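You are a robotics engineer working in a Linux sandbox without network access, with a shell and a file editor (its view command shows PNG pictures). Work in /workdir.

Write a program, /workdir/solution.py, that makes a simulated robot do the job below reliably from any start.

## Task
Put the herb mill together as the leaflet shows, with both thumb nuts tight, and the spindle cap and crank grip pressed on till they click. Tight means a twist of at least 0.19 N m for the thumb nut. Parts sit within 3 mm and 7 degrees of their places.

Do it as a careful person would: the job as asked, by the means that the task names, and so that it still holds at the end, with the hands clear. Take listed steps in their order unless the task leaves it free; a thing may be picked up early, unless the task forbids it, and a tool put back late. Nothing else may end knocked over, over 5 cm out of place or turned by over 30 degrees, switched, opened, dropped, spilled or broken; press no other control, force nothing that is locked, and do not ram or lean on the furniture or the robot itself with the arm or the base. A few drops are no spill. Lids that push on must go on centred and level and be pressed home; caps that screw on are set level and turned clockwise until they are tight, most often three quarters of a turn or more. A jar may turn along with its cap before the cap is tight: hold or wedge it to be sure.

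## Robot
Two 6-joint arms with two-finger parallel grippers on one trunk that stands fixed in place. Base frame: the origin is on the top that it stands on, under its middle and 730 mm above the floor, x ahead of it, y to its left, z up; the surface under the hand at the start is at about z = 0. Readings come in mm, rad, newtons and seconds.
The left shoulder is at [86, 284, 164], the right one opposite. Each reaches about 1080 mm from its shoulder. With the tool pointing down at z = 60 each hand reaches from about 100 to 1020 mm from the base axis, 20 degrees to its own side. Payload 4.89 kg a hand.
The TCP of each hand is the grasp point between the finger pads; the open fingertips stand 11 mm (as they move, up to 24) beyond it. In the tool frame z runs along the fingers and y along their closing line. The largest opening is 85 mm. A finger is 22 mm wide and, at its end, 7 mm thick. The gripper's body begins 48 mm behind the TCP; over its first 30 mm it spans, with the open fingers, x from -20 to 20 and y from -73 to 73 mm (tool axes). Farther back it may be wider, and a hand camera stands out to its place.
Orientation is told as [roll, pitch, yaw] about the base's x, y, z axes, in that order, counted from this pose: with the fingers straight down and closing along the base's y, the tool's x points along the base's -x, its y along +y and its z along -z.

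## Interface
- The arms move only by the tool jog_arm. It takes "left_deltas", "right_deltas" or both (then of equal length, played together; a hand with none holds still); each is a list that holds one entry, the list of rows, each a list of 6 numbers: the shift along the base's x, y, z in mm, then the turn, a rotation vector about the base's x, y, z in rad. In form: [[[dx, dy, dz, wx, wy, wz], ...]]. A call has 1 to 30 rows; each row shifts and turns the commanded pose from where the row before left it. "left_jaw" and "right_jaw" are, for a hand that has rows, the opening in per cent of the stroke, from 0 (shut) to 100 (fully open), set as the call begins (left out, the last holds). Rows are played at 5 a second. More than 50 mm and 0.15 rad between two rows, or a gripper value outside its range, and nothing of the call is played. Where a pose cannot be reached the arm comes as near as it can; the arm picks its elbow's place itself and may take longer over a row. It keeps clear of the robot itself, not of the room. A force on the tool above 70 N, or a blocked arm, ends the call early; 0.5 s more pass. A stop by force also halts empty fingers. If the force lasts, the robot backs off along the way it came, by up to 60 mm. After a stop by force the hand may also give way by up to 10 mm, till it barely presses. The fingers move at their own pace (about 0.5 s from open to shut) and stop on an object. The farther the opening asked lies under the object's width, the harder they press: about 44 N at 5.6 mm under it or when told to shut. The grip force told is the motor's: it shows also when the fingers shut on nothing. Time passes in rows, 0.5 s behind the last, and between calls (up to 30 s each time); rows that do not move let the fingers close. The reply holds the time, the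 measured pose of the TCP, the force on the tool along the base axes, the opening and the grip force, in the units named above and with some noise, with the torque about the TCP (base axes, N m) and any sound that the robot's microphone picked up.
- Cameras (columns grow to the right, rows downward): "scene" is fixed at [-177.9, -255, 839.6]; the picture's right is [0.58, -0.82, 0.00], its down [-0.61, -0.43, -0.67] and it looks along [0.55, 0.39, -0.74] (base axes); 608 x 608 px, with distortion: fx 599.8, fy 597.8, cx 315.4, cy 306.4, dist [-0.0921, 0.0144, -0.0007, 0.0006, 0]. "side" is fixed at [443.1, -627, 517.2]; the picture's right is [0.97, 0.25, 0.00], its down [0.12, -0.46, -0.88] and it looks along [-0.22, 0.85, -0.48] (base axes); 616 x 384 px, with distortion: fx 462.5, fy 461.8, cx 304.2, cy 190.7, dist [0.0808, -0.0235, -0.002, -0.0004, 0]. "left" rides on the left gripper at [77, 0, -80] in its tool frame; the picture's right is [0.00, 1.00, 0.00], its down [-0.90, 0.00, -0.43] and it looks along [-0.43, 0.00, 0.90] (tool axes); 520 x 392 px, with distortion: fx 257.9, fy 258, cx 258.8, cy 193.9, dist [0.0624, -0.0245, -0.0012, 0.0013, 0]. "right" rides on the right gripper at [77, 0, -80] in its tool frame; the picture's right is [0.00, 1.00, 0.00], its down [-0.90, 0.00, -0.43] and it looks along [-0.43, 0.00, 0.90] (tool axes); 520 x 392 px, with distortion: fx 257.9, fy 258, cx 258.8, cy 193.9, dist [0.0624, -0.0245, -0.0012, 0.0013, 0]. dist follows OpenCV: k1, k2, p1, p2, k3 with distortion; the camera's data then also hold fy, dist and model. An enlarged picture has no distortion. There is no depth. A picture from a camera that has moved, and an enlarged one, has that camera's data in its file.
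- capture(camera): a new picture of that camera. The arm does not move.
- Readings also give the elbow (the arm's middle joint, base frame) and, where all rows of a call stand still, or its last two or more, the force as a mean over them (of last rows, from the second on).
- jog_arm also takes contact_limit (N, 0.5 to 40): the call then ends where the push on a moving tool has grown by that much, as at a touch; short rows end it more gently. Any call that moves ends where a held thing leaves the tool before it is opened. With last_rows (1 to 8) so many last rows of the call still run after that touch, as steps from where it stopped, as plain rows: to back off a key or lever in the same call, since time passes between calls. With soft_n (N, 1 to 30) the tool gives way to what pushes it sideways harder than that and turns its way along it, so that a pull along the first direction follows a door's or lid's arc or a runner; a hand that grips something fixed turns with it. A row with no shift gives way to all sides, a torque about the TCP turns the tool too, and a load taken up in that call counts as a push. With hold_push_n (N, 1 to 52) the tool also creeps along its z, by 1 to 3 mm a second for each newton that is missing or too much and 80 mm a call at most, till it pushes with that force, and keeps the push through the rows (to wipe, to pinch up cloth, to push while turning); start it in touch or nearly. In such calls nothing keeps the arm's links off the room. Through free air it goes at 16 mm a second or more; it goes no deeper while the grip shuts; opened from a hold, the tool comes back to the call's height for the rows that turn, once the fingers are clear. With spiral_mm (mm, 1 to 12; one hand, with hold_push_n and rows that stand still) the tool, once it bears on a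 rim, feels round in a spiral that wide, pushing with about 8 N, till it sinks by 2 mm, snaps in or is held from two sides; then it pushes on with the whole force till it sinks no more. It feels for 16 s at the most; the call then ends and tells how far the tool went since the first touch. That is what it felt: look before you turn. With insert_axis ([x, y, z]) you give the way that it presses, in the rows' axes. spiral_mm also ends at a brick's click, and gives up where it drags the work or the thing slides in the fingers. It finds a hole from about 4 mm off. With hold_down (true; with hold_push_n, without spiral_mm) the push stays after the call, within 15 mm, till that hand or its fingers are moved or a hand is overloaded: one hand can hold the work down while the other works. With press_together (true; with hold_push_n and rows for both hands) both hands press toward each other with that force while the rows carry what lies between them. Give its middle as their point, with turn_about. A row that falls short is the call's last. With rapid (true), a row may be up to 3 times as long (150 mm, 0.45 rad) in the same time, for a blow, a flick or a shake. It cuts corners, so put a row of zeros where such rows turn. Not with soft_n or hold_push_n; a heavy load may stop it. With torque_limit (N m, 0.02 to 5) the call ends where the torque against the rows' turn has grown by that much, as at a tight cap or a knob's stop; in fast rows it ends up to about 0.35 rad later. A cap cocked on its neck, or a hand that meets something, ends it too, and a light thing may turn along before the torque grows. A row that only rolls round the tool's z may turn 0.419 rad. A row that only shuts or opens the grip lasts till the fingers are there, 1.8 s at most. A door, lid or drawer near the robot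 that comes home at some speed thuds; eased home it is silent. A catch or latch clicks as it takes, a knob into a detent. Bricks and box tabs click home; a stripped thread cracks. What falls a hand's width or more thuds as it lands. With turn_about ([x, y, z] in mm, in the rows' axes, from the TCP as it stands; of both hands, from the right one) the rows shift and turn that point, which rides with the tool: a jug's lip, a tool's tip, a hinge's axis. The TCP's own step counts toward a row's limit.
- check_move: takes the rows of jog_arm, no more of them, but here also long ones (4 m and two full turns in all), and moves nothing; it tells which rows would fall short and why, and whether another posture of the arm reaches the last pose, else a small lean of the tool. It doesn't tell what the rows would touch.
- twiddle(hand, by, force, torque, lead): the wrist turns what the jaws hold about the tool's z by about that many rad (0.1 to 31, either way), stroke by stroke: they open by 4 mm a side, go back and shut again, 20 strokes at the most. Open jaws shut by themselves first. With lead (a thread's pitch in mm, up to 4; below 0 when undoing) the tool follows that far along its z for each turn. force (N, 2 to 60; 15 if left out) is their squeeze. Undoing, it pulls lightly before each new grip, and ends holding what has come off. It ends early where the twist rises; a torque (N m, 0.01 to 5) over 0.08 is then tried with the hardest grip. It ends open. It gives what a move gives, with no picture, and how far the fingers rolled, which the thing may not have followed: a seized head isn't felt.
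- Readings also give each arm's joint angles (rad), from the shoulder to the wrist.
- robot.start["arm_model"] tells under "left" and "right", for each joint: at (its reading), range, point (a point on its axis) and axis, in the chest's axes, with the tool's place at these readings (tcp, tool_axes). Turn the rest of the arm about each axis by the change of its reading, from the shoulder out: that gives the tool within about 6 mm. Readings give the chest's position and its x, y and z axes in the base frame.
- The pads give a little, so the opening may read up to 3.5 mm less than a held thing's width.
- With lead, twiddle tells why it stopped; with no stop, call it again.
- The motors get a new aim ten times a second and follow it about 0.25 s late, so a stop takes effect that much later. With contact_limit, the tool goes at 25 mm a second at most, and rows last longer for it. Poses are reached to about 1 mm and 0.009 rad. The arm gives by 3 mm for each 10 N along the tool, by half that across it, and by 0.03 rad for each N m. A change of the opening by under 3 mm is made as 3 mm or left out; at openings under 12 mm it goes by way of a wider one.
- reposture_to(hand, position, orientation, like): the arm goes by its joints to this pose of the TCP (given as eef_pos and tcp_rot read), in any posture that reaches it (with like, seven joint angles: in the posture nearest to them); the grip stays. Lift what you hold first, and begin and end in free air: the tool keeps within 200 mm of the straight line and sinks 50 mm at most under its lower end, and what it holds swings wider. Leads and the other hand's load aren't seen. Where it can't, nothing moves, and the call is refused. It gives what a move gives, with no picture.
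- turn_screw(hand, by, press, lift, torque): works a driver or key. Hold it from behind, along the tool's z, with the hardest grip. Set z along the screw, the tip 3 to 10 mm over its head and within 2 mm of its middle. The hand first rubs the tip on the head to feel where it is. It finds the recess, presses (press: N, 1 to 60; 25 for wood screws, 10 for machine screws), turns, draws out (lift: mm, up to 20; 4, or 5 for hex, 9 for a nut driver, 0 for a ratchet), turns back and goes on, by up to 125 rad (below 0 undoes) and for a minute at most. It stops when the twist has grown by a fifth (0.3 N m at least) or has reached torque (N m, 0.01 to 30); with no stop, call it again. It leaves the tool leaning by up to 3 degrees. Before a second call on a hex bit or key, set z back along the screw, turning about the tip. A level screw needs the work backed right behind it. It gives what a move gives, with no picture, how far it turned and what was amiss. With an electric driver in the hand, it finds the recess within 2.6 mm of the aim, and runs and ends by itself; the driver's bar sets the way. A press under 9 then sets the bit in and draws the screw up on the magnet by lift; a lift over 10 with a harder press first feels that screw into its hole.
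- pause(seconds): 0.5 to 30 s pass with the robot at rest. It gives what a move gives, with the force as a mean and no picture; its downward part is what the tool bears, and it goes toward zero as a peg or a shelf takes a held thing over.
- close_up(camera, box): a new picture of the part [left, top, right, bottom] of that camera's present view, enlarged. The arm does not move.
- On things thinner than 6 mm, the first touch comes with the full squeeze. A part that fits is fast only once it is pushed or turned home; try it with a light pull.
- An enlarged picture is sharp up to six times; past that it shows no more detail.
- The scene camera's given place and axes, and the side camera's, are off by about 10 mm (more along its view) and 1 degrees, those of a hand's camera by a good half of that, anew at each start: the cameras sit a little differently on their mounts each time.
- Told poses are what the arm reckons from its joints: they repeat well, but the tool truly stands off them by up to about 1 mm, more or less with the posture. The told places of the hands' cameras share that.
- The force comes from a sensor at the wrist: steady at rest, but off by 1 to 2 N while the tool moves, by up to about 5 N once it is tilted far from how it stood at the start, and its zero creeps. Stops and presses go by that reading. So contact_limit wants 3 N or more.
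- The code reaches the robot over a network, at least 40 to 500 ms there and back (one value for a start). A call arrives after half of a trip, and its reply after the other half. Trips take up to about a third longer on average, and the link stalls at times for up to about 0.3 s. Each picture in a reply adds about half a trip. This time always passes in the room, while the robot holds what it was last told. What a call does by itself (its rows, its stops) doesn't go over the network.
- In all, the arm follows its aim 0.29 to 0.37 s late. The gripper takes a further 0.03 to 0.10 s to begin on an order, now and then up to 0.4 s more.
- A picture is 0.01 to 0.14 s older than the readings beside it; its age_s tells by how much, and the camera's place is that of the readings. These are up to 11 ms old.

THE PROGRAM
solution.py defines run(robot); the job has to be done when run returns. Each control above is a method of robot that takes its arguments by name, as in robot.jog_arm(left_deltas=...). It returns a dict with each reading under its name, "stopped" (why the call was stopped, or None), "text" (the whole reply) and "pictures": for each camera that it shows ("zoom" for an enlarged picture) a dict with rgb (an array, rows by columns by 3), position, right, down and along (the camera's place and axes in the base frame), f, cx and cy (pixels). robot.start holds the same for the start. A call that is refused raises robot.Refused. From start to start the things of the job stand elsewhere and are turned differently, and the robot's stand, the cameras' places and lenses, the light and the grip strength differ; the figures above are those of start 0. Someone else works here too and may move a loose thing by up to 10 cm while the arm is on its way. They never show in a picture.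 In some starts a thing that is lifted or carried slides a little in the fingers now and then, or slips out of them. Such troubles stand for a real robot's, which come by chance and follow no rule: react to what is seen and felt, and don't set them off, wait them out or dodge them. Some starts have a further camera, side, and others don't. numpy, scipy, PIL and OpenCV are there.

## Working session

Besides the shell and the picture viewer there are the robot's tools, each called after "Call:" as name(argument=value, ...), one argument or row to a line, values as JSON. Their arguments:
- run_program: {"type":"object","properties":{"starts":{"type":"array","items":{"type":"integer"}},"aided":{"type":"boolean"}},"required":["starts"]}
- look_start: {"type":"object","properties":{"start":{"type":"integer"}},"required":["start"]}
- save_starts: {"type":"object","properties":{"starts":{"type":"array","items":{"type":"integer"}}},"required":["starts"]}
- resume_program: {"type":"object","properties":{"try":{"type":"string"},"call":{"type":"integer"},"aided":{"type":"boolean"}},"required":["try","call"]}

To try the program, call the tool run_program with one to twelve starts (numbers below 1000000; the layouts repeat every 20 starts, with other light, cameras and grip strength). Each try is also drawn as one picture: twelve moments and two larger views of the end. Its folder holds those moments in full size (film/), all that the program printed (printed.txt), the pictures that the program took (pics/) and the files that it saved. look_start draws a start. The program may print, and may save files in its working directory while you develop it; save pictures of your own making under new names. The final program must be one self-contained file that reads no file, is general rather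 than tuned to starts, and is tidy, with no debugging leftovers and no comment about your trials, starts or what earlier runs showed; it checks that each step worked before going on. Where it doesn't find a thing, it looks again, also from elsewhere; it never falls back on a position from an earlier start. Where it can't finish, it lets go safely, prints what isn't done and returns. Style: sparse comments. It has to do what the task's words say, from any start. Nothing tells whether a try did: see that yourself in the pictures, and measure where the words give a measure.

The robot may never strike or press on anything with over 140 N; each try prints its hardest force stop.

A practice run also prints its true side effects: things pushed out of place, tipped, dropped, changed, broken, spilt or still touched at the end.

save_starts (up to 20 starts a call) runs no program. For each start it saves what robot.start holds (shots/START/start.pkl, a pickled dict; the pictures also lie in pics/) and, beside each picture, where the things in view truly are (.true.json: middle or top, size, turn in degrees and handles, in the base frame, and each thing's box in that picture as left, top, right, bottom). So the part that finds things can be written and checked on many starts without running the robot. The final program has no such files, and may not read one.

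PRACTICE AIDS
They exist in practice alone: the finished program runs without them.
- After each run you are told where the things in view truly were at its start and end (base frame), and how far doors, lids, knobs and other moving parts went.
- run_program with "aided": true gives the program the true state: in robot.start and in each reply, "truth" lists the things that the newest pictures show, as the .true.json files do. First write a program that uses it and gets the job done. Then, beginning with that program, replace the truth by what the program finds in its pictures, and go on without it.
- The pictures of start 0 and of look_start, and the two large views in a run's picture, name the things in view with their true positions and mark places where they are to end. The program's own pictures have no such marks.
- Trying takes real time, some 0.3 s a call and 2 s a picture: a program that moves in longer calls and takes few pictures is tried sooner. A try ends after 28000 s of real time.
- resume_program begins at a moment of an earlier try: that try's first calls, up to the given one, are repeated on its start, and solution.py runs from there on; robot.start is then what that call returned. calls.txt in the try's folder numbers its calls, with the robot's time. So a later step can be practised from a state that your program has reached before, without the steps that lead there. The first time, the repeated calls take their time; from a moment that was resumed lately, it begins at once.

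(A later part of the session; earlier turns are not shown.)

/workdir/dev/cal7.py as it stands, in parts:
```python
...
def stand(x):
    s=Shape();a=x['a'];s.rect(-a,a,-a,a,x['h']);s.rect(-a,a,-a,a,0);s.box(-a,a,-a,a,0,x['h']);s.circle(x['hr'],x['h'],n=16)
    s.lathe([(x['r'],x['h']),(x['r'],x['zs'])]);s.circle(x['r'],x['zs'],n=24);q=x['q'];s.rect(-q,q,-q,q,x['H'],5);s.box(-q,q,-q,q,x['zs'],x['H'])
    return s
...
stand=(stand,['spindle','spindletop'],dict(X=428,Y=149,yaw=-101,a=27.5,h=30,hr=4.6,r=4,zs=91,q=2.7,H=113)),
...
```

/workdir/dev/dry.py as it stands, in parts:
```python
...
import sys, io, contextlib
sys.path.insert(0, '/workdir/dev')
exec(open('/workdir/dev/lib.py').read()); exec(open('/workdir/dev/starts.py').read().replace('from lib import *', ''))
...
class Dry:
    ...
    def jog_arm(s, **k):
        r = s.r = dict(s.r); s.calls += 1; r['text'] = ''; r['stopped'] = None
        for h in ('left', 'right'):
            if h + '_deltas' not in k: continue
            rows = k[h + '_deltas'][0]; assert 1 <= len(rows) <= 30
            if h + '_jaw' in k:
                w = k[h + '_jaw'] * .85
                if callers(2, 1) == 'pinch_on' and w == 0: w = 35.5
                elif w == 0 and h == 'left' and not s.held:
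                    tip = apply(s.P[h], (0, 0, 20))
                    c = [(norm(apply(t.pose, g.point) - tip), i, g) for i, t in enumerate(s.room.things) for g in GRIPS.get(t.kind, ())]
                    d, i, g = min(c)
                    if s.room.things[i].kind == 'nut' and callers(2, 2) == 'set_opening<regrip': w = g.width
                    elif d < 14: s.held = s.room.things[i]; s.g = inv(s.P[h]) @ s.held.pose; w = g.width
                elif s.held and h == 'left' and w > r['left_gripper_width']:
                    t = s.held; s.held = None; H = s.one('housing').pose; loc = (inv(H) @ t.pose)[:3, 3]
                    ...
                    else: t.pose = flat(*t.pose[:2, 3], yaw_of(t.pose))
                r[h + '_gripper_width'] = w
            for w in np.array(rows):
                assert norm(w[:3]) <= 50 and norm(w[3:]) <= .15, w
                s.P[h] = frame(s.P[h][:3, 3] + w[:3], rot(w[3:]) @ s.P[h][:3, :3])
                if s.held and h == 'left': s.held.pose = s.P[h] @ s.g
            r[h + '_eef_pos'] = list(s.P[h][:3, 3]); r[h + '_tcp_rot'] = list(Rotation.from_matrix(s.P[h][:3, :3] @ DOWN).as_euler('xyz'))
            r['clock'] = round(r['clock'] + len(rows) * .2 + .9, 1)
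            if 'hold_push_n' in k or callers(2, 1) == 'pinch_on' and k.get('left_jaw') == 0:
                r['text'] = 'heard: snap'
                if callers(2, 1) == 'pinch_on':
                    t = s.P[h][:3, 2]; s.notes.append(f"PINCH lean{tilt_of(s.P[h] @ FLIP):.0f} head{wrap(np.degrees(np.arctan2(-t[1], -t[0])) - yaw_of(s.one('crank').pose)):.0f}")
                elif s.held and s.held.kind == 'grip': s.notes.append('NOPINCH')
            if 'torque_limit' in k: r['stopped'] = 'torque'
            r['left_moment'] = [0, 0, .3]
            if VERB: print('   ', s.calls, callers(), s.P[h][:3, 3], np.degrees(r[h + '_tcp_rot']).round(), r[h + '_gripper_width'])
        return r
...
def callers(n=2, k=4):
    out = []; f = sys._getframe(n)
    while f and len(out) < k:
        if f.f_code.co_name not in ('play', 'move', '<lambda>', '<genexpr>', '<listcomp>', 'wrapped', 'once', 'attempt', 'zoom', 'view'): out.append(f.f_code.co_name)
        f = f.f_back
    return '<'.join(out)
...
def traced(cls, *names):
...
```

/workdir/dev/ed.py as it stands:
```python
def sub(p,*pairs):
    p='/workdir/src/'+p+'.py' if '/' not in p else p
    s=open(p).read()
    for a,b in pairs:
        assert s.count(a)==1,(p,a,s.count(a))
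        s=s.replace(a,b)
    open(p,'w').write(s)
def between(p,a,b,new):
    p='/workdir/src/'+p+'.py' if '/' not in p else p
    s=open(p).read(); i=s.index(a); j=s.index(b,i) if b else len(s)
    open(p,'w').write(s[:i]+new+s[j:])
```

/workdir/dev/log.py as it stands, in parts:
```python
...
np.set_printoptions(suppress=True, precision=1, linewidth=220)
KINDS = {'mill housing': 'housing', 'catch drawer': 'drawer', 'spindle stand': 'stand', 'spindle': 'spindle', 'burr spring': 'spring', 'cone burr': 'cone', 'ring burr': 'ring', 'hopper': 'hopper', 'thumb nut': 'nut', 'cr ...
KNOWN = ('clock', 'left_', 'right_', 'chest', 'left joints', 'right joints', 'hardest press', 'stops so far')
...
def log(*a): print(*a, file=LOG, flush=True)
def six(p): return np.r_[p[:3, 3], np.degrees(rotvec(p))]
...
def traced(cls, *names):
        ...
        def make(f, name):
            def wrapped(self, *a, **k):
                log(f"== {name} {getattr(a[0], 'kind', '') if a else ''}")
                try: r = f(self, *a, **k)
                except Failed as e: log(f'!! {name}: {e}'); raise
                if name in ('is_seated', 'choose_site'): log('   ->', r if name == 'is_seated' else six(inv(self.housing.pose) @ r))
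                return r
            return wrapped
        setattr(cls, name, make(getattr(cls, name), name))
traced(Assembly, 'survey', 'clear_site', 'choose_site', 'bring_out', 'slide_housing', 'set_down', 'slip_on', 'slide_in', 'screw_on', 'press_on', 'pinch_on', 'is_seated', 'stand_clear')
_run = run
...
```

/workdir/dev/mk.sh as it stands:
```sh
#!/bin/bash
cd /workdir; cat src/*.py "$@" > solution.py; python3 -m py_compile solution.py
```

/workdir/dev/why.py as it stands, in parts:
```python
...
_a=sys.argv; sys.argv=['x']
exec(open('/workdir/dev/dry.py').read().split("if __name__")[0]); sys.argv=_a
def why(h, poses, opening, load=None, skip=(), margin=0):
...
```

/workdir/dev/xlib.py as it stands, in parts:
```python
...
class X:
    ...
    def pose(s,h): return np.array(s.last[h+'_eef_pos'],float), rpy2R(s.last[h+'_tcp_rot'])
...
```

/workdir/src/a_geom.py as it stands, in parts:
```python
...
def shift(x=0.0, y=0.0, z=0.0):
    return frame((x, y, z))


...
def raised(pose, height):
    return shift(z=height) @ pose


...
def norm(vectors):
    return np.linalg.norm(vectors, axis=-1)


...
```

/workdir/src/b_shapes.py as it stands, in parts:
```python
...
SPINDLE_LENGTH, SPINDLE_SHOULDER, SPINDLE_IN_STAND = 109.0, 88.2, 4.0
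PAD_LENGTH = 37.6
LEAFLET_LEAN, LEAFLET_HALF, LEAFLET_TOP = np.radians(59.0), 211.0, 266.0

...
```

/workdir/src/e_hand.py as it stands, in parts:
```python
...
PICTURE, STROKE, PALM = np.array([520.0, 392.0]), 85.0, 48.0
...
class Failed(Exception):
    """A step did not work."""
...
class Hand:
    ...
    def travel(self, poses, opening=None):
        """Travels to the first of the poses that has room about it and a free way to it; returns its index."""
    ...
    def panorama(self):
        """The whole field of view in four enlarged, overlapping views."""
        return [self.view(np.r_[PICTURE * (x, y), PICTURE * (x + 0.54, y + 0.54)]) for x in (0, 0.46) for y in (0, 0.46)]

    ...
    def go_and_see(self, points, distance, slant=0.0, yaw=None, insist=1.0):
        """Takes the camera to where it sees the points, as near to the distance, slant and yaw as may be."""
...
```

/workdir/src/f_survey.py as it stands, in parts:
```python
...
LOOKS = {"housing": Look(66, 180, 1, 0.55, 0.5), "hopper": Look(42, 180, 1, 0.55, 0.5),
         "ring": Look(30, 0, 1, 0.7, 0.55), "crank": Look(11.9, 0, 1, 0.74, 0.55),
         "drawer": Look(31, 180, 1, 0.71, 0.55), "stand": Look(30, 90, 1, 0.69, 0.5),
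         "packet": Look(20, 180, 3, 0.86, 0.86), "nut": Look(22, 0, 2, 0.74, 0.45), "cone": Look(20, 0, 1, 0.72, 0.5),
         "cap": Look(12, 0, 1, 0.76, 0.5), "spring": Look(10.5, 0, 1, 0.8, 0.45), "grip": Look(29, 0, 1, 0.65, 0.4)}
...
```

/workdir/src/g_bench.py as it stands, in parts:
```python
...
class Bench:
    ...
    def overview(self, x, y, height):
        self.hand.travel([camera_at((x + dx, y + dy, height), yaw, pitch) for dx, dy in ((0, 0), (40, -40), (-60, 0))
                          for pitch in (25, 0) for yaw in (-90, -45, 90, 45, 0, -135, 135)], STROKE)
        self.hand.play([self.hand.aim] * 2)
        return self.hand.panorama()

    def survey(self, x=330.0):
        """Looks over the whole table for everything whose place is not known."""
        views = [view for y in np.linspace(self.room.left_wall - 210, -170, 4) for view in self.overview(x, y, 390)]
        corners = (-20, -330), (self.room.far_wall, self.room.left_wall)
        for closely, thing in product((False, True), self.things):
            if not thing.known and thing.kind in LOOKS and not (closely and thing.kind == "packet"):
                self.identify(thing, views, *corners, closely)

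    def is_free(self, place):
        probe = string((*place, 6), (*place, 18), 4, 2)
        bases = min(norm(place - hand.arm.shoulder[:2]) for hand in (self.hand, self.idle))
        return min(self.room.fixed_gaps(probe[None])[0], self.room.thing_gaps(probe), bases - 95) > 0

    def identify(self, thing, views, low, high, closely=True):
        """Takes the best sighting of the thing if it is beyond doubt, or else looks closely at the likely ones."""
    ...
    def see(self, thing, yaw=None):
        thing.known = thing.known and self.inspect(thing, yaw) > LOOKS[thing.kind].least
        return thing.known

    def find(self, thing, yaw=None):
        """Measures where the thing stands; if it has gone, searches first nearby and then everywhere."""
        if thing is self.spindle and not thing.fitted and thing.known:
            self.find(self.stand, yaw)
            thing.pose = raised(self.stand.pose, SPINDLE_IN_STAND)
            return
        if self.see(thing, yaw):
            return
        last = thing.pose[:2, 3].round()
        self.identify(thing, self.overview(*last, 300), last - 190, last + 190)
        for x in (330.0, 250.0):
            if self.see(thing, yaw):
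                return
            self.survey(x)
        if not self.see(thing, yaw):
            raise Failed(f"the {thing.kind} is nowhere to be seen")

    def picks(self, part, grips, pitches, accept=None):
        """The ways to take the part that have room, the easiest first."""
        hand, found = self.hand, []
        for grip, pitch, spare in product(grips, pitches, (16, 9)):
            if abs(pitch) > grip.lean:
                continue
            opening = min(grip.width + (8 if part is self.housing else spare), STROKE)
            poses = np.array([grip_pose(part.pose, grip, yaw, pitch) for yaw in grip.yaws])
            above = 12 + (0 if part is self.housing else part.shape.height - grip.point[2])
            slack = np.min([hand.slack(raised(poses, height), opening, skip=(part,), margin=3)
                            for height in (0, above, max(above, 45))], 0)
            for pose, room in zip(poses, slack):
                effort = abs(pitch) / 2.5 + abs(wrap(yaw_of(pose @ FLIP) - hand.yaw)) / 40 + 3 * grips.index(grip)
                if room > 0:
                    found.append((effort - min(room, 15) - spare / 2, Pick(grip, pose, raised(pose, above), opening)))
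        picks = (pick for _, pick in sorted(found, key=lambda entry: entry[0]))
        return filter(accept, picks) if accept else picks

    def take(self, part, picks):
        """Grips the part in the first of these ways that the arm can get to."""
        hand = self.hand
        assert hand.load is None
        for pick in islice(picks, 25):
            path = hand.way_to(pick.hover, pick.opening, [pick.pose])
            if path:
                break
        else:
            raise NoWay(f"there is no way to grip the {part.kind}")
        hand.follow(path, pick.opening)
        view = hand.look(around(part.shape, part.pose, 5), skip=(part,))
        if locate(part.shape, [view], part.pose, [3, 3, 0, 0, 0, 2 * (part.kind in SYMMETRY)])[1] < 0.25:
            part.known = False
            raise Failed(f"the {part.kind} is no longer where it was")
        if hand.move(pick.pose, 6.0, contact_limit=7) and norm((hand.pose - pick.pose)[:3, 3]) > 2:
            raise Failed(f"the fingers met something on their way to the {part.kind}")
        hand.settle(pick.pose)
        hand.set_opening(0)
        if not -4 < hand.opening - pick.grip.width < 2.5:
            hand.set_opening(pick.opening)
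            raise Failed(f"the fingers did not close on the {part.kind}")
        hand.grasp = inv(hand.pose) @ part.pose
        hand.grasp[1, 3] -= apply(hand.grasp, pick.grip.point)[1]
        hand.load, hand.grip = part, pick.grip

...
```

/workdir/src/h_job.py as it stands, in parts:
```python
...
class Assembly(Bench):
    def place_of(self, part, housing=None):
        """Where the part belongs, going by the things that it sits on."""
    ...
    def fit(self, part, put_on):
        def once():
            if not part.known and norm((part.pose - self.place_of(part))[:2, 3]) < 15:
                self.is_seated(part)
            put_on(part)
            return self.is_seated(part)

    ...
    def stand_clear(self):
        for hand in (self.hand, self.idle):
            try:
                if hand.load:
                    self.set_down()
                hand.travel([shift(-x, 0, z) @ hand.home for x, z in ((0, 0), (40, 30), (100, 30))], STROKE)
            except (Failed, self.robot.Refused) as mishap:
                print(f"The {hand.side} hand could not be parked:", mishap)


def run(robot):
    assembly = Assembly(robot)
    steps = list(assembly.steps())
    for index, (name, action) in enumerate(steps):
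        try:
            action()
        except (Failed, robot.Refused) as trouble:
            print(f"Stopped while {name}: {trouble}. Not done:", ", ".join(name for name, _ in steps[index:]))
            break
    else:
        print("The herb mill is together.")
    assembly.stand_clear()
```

View /workdir/v/m.png

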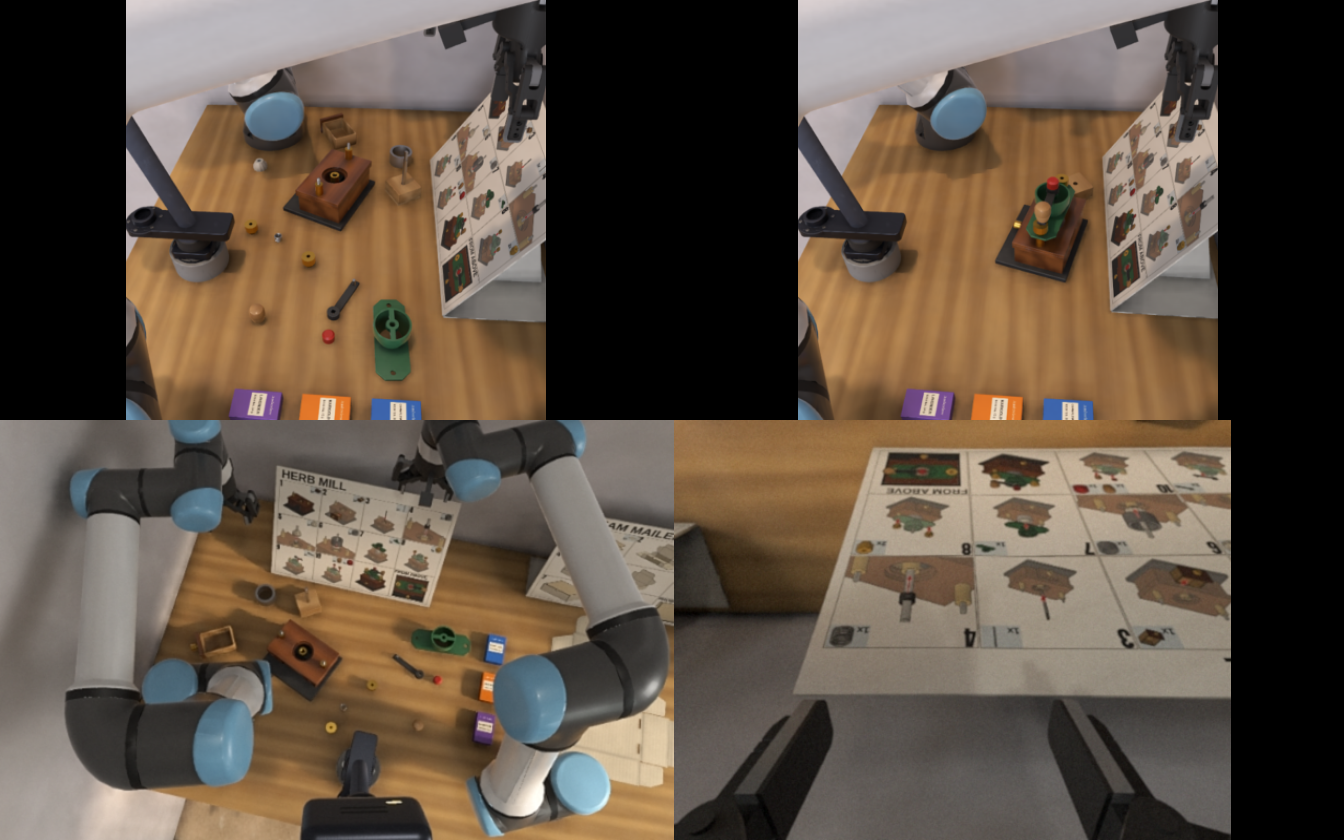

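```bash
cd /workdir && for r in runs/02[3-9]_* runs/030_*; do echo "$r: $(grep -c 'set_opening<take' $r/log.txt) grips; $(grep -h 'Trying again' $r/printed.txt | sed 's/Trying again: the //' | sort | uniq -c | tr '\n' ';' | sed 's/  */ /g' | cut -c1-200)"; done; grep -h "left the tool" runs/0*/log.txt | cut -c1-110
```

```text
runs/023_start6:  grips; 
runs/024_start6:  grips; 
runs/025_start6:  grips; 
runs/026_start6:  grips; 
runs/027_start6: 14 grips;  2 Trying again: it did not check out; 4 grip is nowhere to be seen;
runs/028_start0: 16 grips; 
runs/028_start6: 13 grips; 
runs/029_start13: 17 grips;  8 fingers did not close on the drawer;
runs/029_start20: 18 grips;  1 Trying again: it did not check out; 1 fingers did not close on the grip; 1 hopper slipped out of the fingers;
runs/029_start3: 13 grips;  7 Trying again: it did not check out; 1 drawer has shifted in the fingers; 1 drawer is no longer where it was; 1 left hand has no free way;
runs/029_start4: 26 grips;  1 Trying again: it did not check out; 4 drawer has shifted in the fingers; 1 ring has shifted in the fingers;
runs/030_start1: 3 grips;  8 grip is nowhere to be seen;
runs/030_start10: 14 grips; 
runs/030_start2: 14 grips;  6 grip did not click;
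runs/030_start23: 19 grips;  1 cone slipped out of the fingers;
runs/030_start33: 8 grips;  2 Trying again: it did not check out; 1 spindle is no longer where it was;
runs/030_start5: 13 grips;  1 spring did not go on;
runs/030_start7: 15 grips; 
runs/030_start8: 15 grips; 
#84 t122 rise<lift<bring_out l [235.8 213.1  66.1] [-0. -0.  4.] w0.0 g21 F[ 0. -0. -1.]  stopped in row 4 (le
#221 t285 follow<travel<approach l [304.3 -18.2 129.1] [ -0.  -0. -46.] w0.0 g22 F[-0. -0.  0.]  stopped in ro
#513 t862 settle<screw_on<fit l [359.6 239.  144.9] [-0.  0. 56.] w0.0 g21 F[1. 0. 0.]  stopped in row 2 (left
#326 t488 rise<lift<fetch l [459.  -95.7  77.8] [   0.    0. -162.] w20.1 g3 F[-0. -0.  0.]   stopped in row 4
#282 t529 rise<lift<fetch l [ 468.2 -128.8   64.9] [ 0.  0. 90.] w0.0 g23 F[ 0.  0. -0.]   stopped in row 4 (lgrep: runs/023_start6/log.txt: No such file or directory
grep: runs/024_start6/log.txt: No such file or directory
grep: runs/025_start6/log.txt: No such file or directory
grep: runs/026_start6/log.txt: No such file or directory
```

```bash
cd /workdir && python3 - <<'EOF'
import sys; sys.path.insert(0,'/workdir/dev')
from ed import *
between('g_bench','    def survey(self','    def is_free(self','''    def survey(self):
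        """Looks over the table from high above."""
        ys = np.linspace(self.room.left_wall - 210, -170, 4)
        self.identify_all([view for y in ys for view in self.overview(330, y, 390)])

    def sweep(self, yaw):
        """Goes over the table piece by piece."""
        views, offsets = [], np.array(list(product(range(-120, 121, 40), repeat=2)))
        for middle in product((110, 330, 550), np.linspace(-150, self.room.left_wall - 140, 4)):
            points = np.array([(*place, 0) for place in offsets + middle if self.is_free(place)])
            if len(points) > 2:
                with suppress(NoWay):
                    self.hand.go_and_see(points, 280, yaw=yaw)
                    views += self.hand.panorama()
        self.identify_all(views)

    def identify_all(self, views):
        corners = (-20, -330), (self.room.far_wall, self.room.left_wall)
        for closely, thing in product((False, True), self.things):
            if not thing.known and thing.kind in LOOKS and not (closely and thing.kind == "packet"):
                self.identify(thing, views, *corners, closely)

''')
between('g_bench','    def find(self','    def picks(self','''    def find(self, thing, yaw=None):
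        """Measures where the thing stands; if it has gone, searches first nearby and then everywhere."""
        if thing is self.spindle:
            if not thing.known or thing.pose[2, 3] < 20:
                self.find(self.stand, yaw)
                thing.pose, thing.known = raised(self.stand.pose, SPINDLE_IN_STAND), True
            return
        if self.see(thing, yaw):
            return
        last = thing.pose[:2, 3].round()
        with suppress(NoWay):
            self.identify(thing, self.overview(*last, 300), last - 190, last + 190)
        for heading in (90, -90):
            if self.see(thing, yaw):
                return
            self.sweep(heading)
        if not self.see(thing, yaw):
            raise Failed(f"the {thing.kind} is nowhere to be seen")

''')
sub('g_bench',('        assert hand.load is None\n',''))
sub('h_job',('if not part.known and norm((part.pose - self.place_of(part))[:2, 3]) < 15:','if not part.known and (part is self.spindle or norm((part.pose - self.place_of(part))[:2, 3]) < 15):'),
('''        except (Failed, robot.Refused) as trouble:
            print(f"Stopped''','''        except Exception as trouble:
            print(f"Stopped'''))
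sub('b_shapes',('np.radians(59.0), 211.0, 266.0','np.radians(59.0), 216.0, 266.0'))
sub('/workdir/dev/log.py',("traced(Assembly, 'survey',","traced(Assembly, 'survey', 'sweep', 'pinch',"),
("KINDS = {","KINDS = {'leaflet': 'leaflet', "),
("                except Failed as e: log(f'!! {name}: {e}'); raise\n","                except Failed as e: log(f'!! {name}: {e}'); raise\n                except Exception: log(traceback.format_exc()); raise\n                if name == 'survey': log('   room', six(self.room.leaflet), self.room.far_wall, self.room.left_wall)\n"))
sub('/workdir/dev/dry.py',("if callers(2, 1) == 'pinch_on' and w == 0","if callers(2, 1) == 'pinch' and w == 0"),("or callers(2, 1) == 'pinch_on' and k","or callers(2, 1) == 'pinch' and k"),("if callers(2, 1) == 'pinch_on':","if callers(2, 1) == 'pinch':"))
EOF
dev/mk.sh dev/log.py; cat dev/all.sh dev/rnd.sh; time dev/all.sh
```

```text
#!/bin/bash
cd /workdir; L=${@:-$(seq 0 19)}; export OMP_NUM_THREADS=1 OPENBLAS_NUM_THREADS=1
echo $L | tr ' ' '\n' | xargs -P2 -I{} sh -c 'timeout 150 python3 dev/dry.py {} > /tmp/dry{}.txt 2>&1'
for n in $L; do uniq /tmp/dry$n.txt | grep -v "is together" | sed 's/Not done.*//; s/few(37):approach:housing//' | tr '\n' ' ' | cut -c1-420; echo; done
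#!/bin/bash
# dry runs; prints only the troubled ones
cd /workdir; L=$(seq $1 $2); export OMP_NUM_THREADS=1 OPENBLAS_NUM_THREADS=1
echo $L | tr ' ' '\n' | xargs -P2 -I{} sh -c 'timeout 200 python3 dev/dry.py {} > /tmp/dry{}.txt 2>&1'
ok=0; for n in $L; do if grep -q "is together" /tmp/dry$n.txt && ! grep -q "Trying\|Traceback\|parked" /tmp/dry$n.txt; then ok=$((ok+1)); else uniq /tmp/dry$n.txt | grep -v "nut took" | sed 's/Not done.*//; s/few(37):approach:housing//; s/pitch:[a-z]*:[0-9]* //g' | tr '\n' ' ' | cut -c1-380; echo; fi; done; echo "clean $ok; nopinch $(for n in $L; do cat /tmp/dry$n.txt; done | grep -c NOPINCH)"
--- 0 The nut took a twist of 0.30 N m.    clock 536 calls 254 cpu 17 site[-18.  51.   0.] out:ring>260,230 out:nut>350,-70 pitch:cone:25 out:cone>200,200 PINCH lean90 head-50 

--- 1 The nut took a twist of 0.30 N m.    clock 550 calls 253 cpu 14 pitch:ring:35 out:ring>260,200 pitch:drawer:15 out:drawer>290,320 pitch:cone:15 out:cone>260,50 pitch:grip:15 out:grip>440,-40 PINCH lean90 head60 

--- 2 The nut took a twist of 0.30 N m.    clock 580 calls 260 cpu 15 site[ 27. -27.   0.] out:drawer>350,380 pitch:cap:25 out:cap>230,-100 pitch:spring:25 out:spring>440,350 PINCH lean90 head-90 

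--- 3 The nut took a twist of 0.30 N m.    clock 667 calls 307 cpu 24 site[ 84. 140.   0.] pitch:drawer:35 out:drawer>200,-100 out:nut>320,290 pitch:nut:25 out:nut>320,380 pitch:cone:45 out:cone>200,380 pitch:cone:35 out:cone>200,380 pitch:cone:35 out:cone>200,380 pitch:housing:15 out:crank>260,200 pitch:cone:35 out:cone>230,170 PINCH lean90 head30 

--- 4 The nut took a twist of 0.30 N m.    clock 675 calls 299 cpu 29 site[-60.  36.   0.] slow:choose_site::8 out:crank>200,50 pitch:drawer:35 out:drawer>200,140 out:nut>230,-40 pitch:cone:25 out:cone>500,-70 out:cap>200,-130 pitch:spring:15 out:spring>290,-10 pitch:grip:15 out:grip>440,80 PINCH lean84 head-40 

--- 5 The nut took a twist of 0.30 N m.    clock 497 calls 232 cpu 12 pitch:drawer:25 out:drawer>320,380 pitch:nut:15 out:nut>230,170 PINCH lean90 head-0 

--- 6 The nut took a twist of 0.30 N m.    clock 508 calls 233 cpu 13 pitch:ring:15 out:ring>260,-70 out:cone>320,20 PINCH lean90 head0 

--- 7 The nut took a twist of 0.30 N m.    clock 541 calls 252 cpu 15 pitch:ring:25 out:ring>320,260 pitch:drawer:25 out:drawer>260,200 pitch:cone:45 out:cone>470,20 pitch:spring:15 out:spring>320,350 PINCH lean90 head0 

--- 8 The nut took a twist of 0.30 N m.    clock 524 calls 250 cpu 14 pitch:ring:15 out:ring>440,290 pitch:drawer:15 out:drawer>260,230 out:nut>260,110 out:cone>230,20 PINCH lean90 head-30 

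--- 9 The nut took a twist of 0.30 N m.    clock 513 calls 241 cpu 13 pitch:ring:25 out:ring>470,350 pitch:drawer:25 out:drawer>230,-40 pitch:spring:15 out:spring>440,230 PINCH lean90 head80 

--- 10 The nut took a twist of 0.30 N m.    clock 504 calls 243 cpu 14 pitch:drawer:25 out:drawer>470,350 pitch:nut:15 out:nut>290,260 pitch:cone:25 out:cone>200,80 NOPINCH 

--- 11 The nut took a twist of 0.30 N m.    clock 577 calls 270 cpu 18 pitch:ring:15 out:ring>380,350 out:crank>200,50 pitch:drawer:15 out:drawer>260,260 out:cap>320,-70 pitch:spring:25 out:spring>200,110 pitch:grip:25 out:grip>200,-130 PINCH lean90 head-70 

--- 12 The nut took a twist of 0.30 N m.    clock 508 calls 241 cpu 14 pitch:ring:25 out:ring>320,260 pitch:drawer:35 out:drawer>320,380 pitch:spring:25 out:spring>500,350 PINCH lean90 head0 

--- 13 The nut took a twist of 0.30 N m.    clock 580 calls 266 cpu 21 site[-144.   90.    0.] pitch:ring:35 out:ring>320,200 pitch:drawer:35 out:drawer>440,170 pitch:cone:35 out:cone>290,290 out:spring>290,-130 pitch:housing:25 PINCH lean90 head-110 

--- 14 The nut took a twist of 0.30 N m.    clock 564 calls 254 cpu 14 out:hopper>380,-100 pitch:drawer:35 out:drawer>350,230 pitch:cone:25 out:cone>200,50 pitch:spring:15 out:spring>260,-10 PINCH lean90 head-110 

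--- 15 The nut took a twist of 0.30 N m.    clock 499 calls 233 cpu 12 pitch:ring:15 out:ring>260,200 out:spring>350,170 PINCH lean90 head90 

--- 16 The nut took a twist of 0.30 N m.    clock 515 calls 235 cpu 12 pitch:ring:15 out:ring>290,320 out:crank>290,-70 PINCH lean90 head0 

--- 17 The nut took a twist of 0.30 N m.    clock 561 calls 253 cpu 14 out:drawer>380,20 pitch:nut:15 out:nut>230,-130 pitch:cone:35 out:cone>470,-130 pitch:spring:15 out:spring>320,380 PINCH lean90 head0 

--- 18 The nut took a twist of 0.30 N m. The left hand could not be parked: the left hand has no free way    clock 596 calls 274 cpu 18 site[ 4. 11.  0.] out:ring>350,200 out:drawer>320,-40 out:nut>230,80 out:cone>470,110 pitch:spring:15 out:spring>470,-40 pitch:spindle:15 PINCH lean90 head-40 

--- 19 The nut took a twist of 0.30 N m.    clock 520 calls 233 cpu 9 out:ring>410,290 out:cone>350,80 PINCH lean90 head-10 

real	2m42.019s
user	5m15.805s
sys	0m3.821s
```

```bash
cd /workdir && python3 - <<'EOF'
import sys; sys.path.insert(0,'/workdir/dev')
from ed import *
sub('h_job',("hand.travel([shift(-x, 0, z) @ hand.home for x, z in ((0, 0), (40, 30), (100, 30))], STROKE)","hand.travel([shift(-x, 0, z) @ hand.home for x, z in product((0, 50, 120), (0, 50))], STROKE)"))
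EOF
dev/all.sh 18; dev/mk.sh dev/log.py
```

```text
--- 18 The nut took a twist of 0.30 N m. The left hand could not be parked: the left hand has no free way    clock 596 calls 274 cpu 17 site[ 4. 11.  0.] out:ring>350,200 out:drawer>320,-40 out:nut>230,80 out:cone>470,110 pitch:spring:15 out:spring>470,-40 pitch:spindle:15 PINCH lean90 head-40 
```

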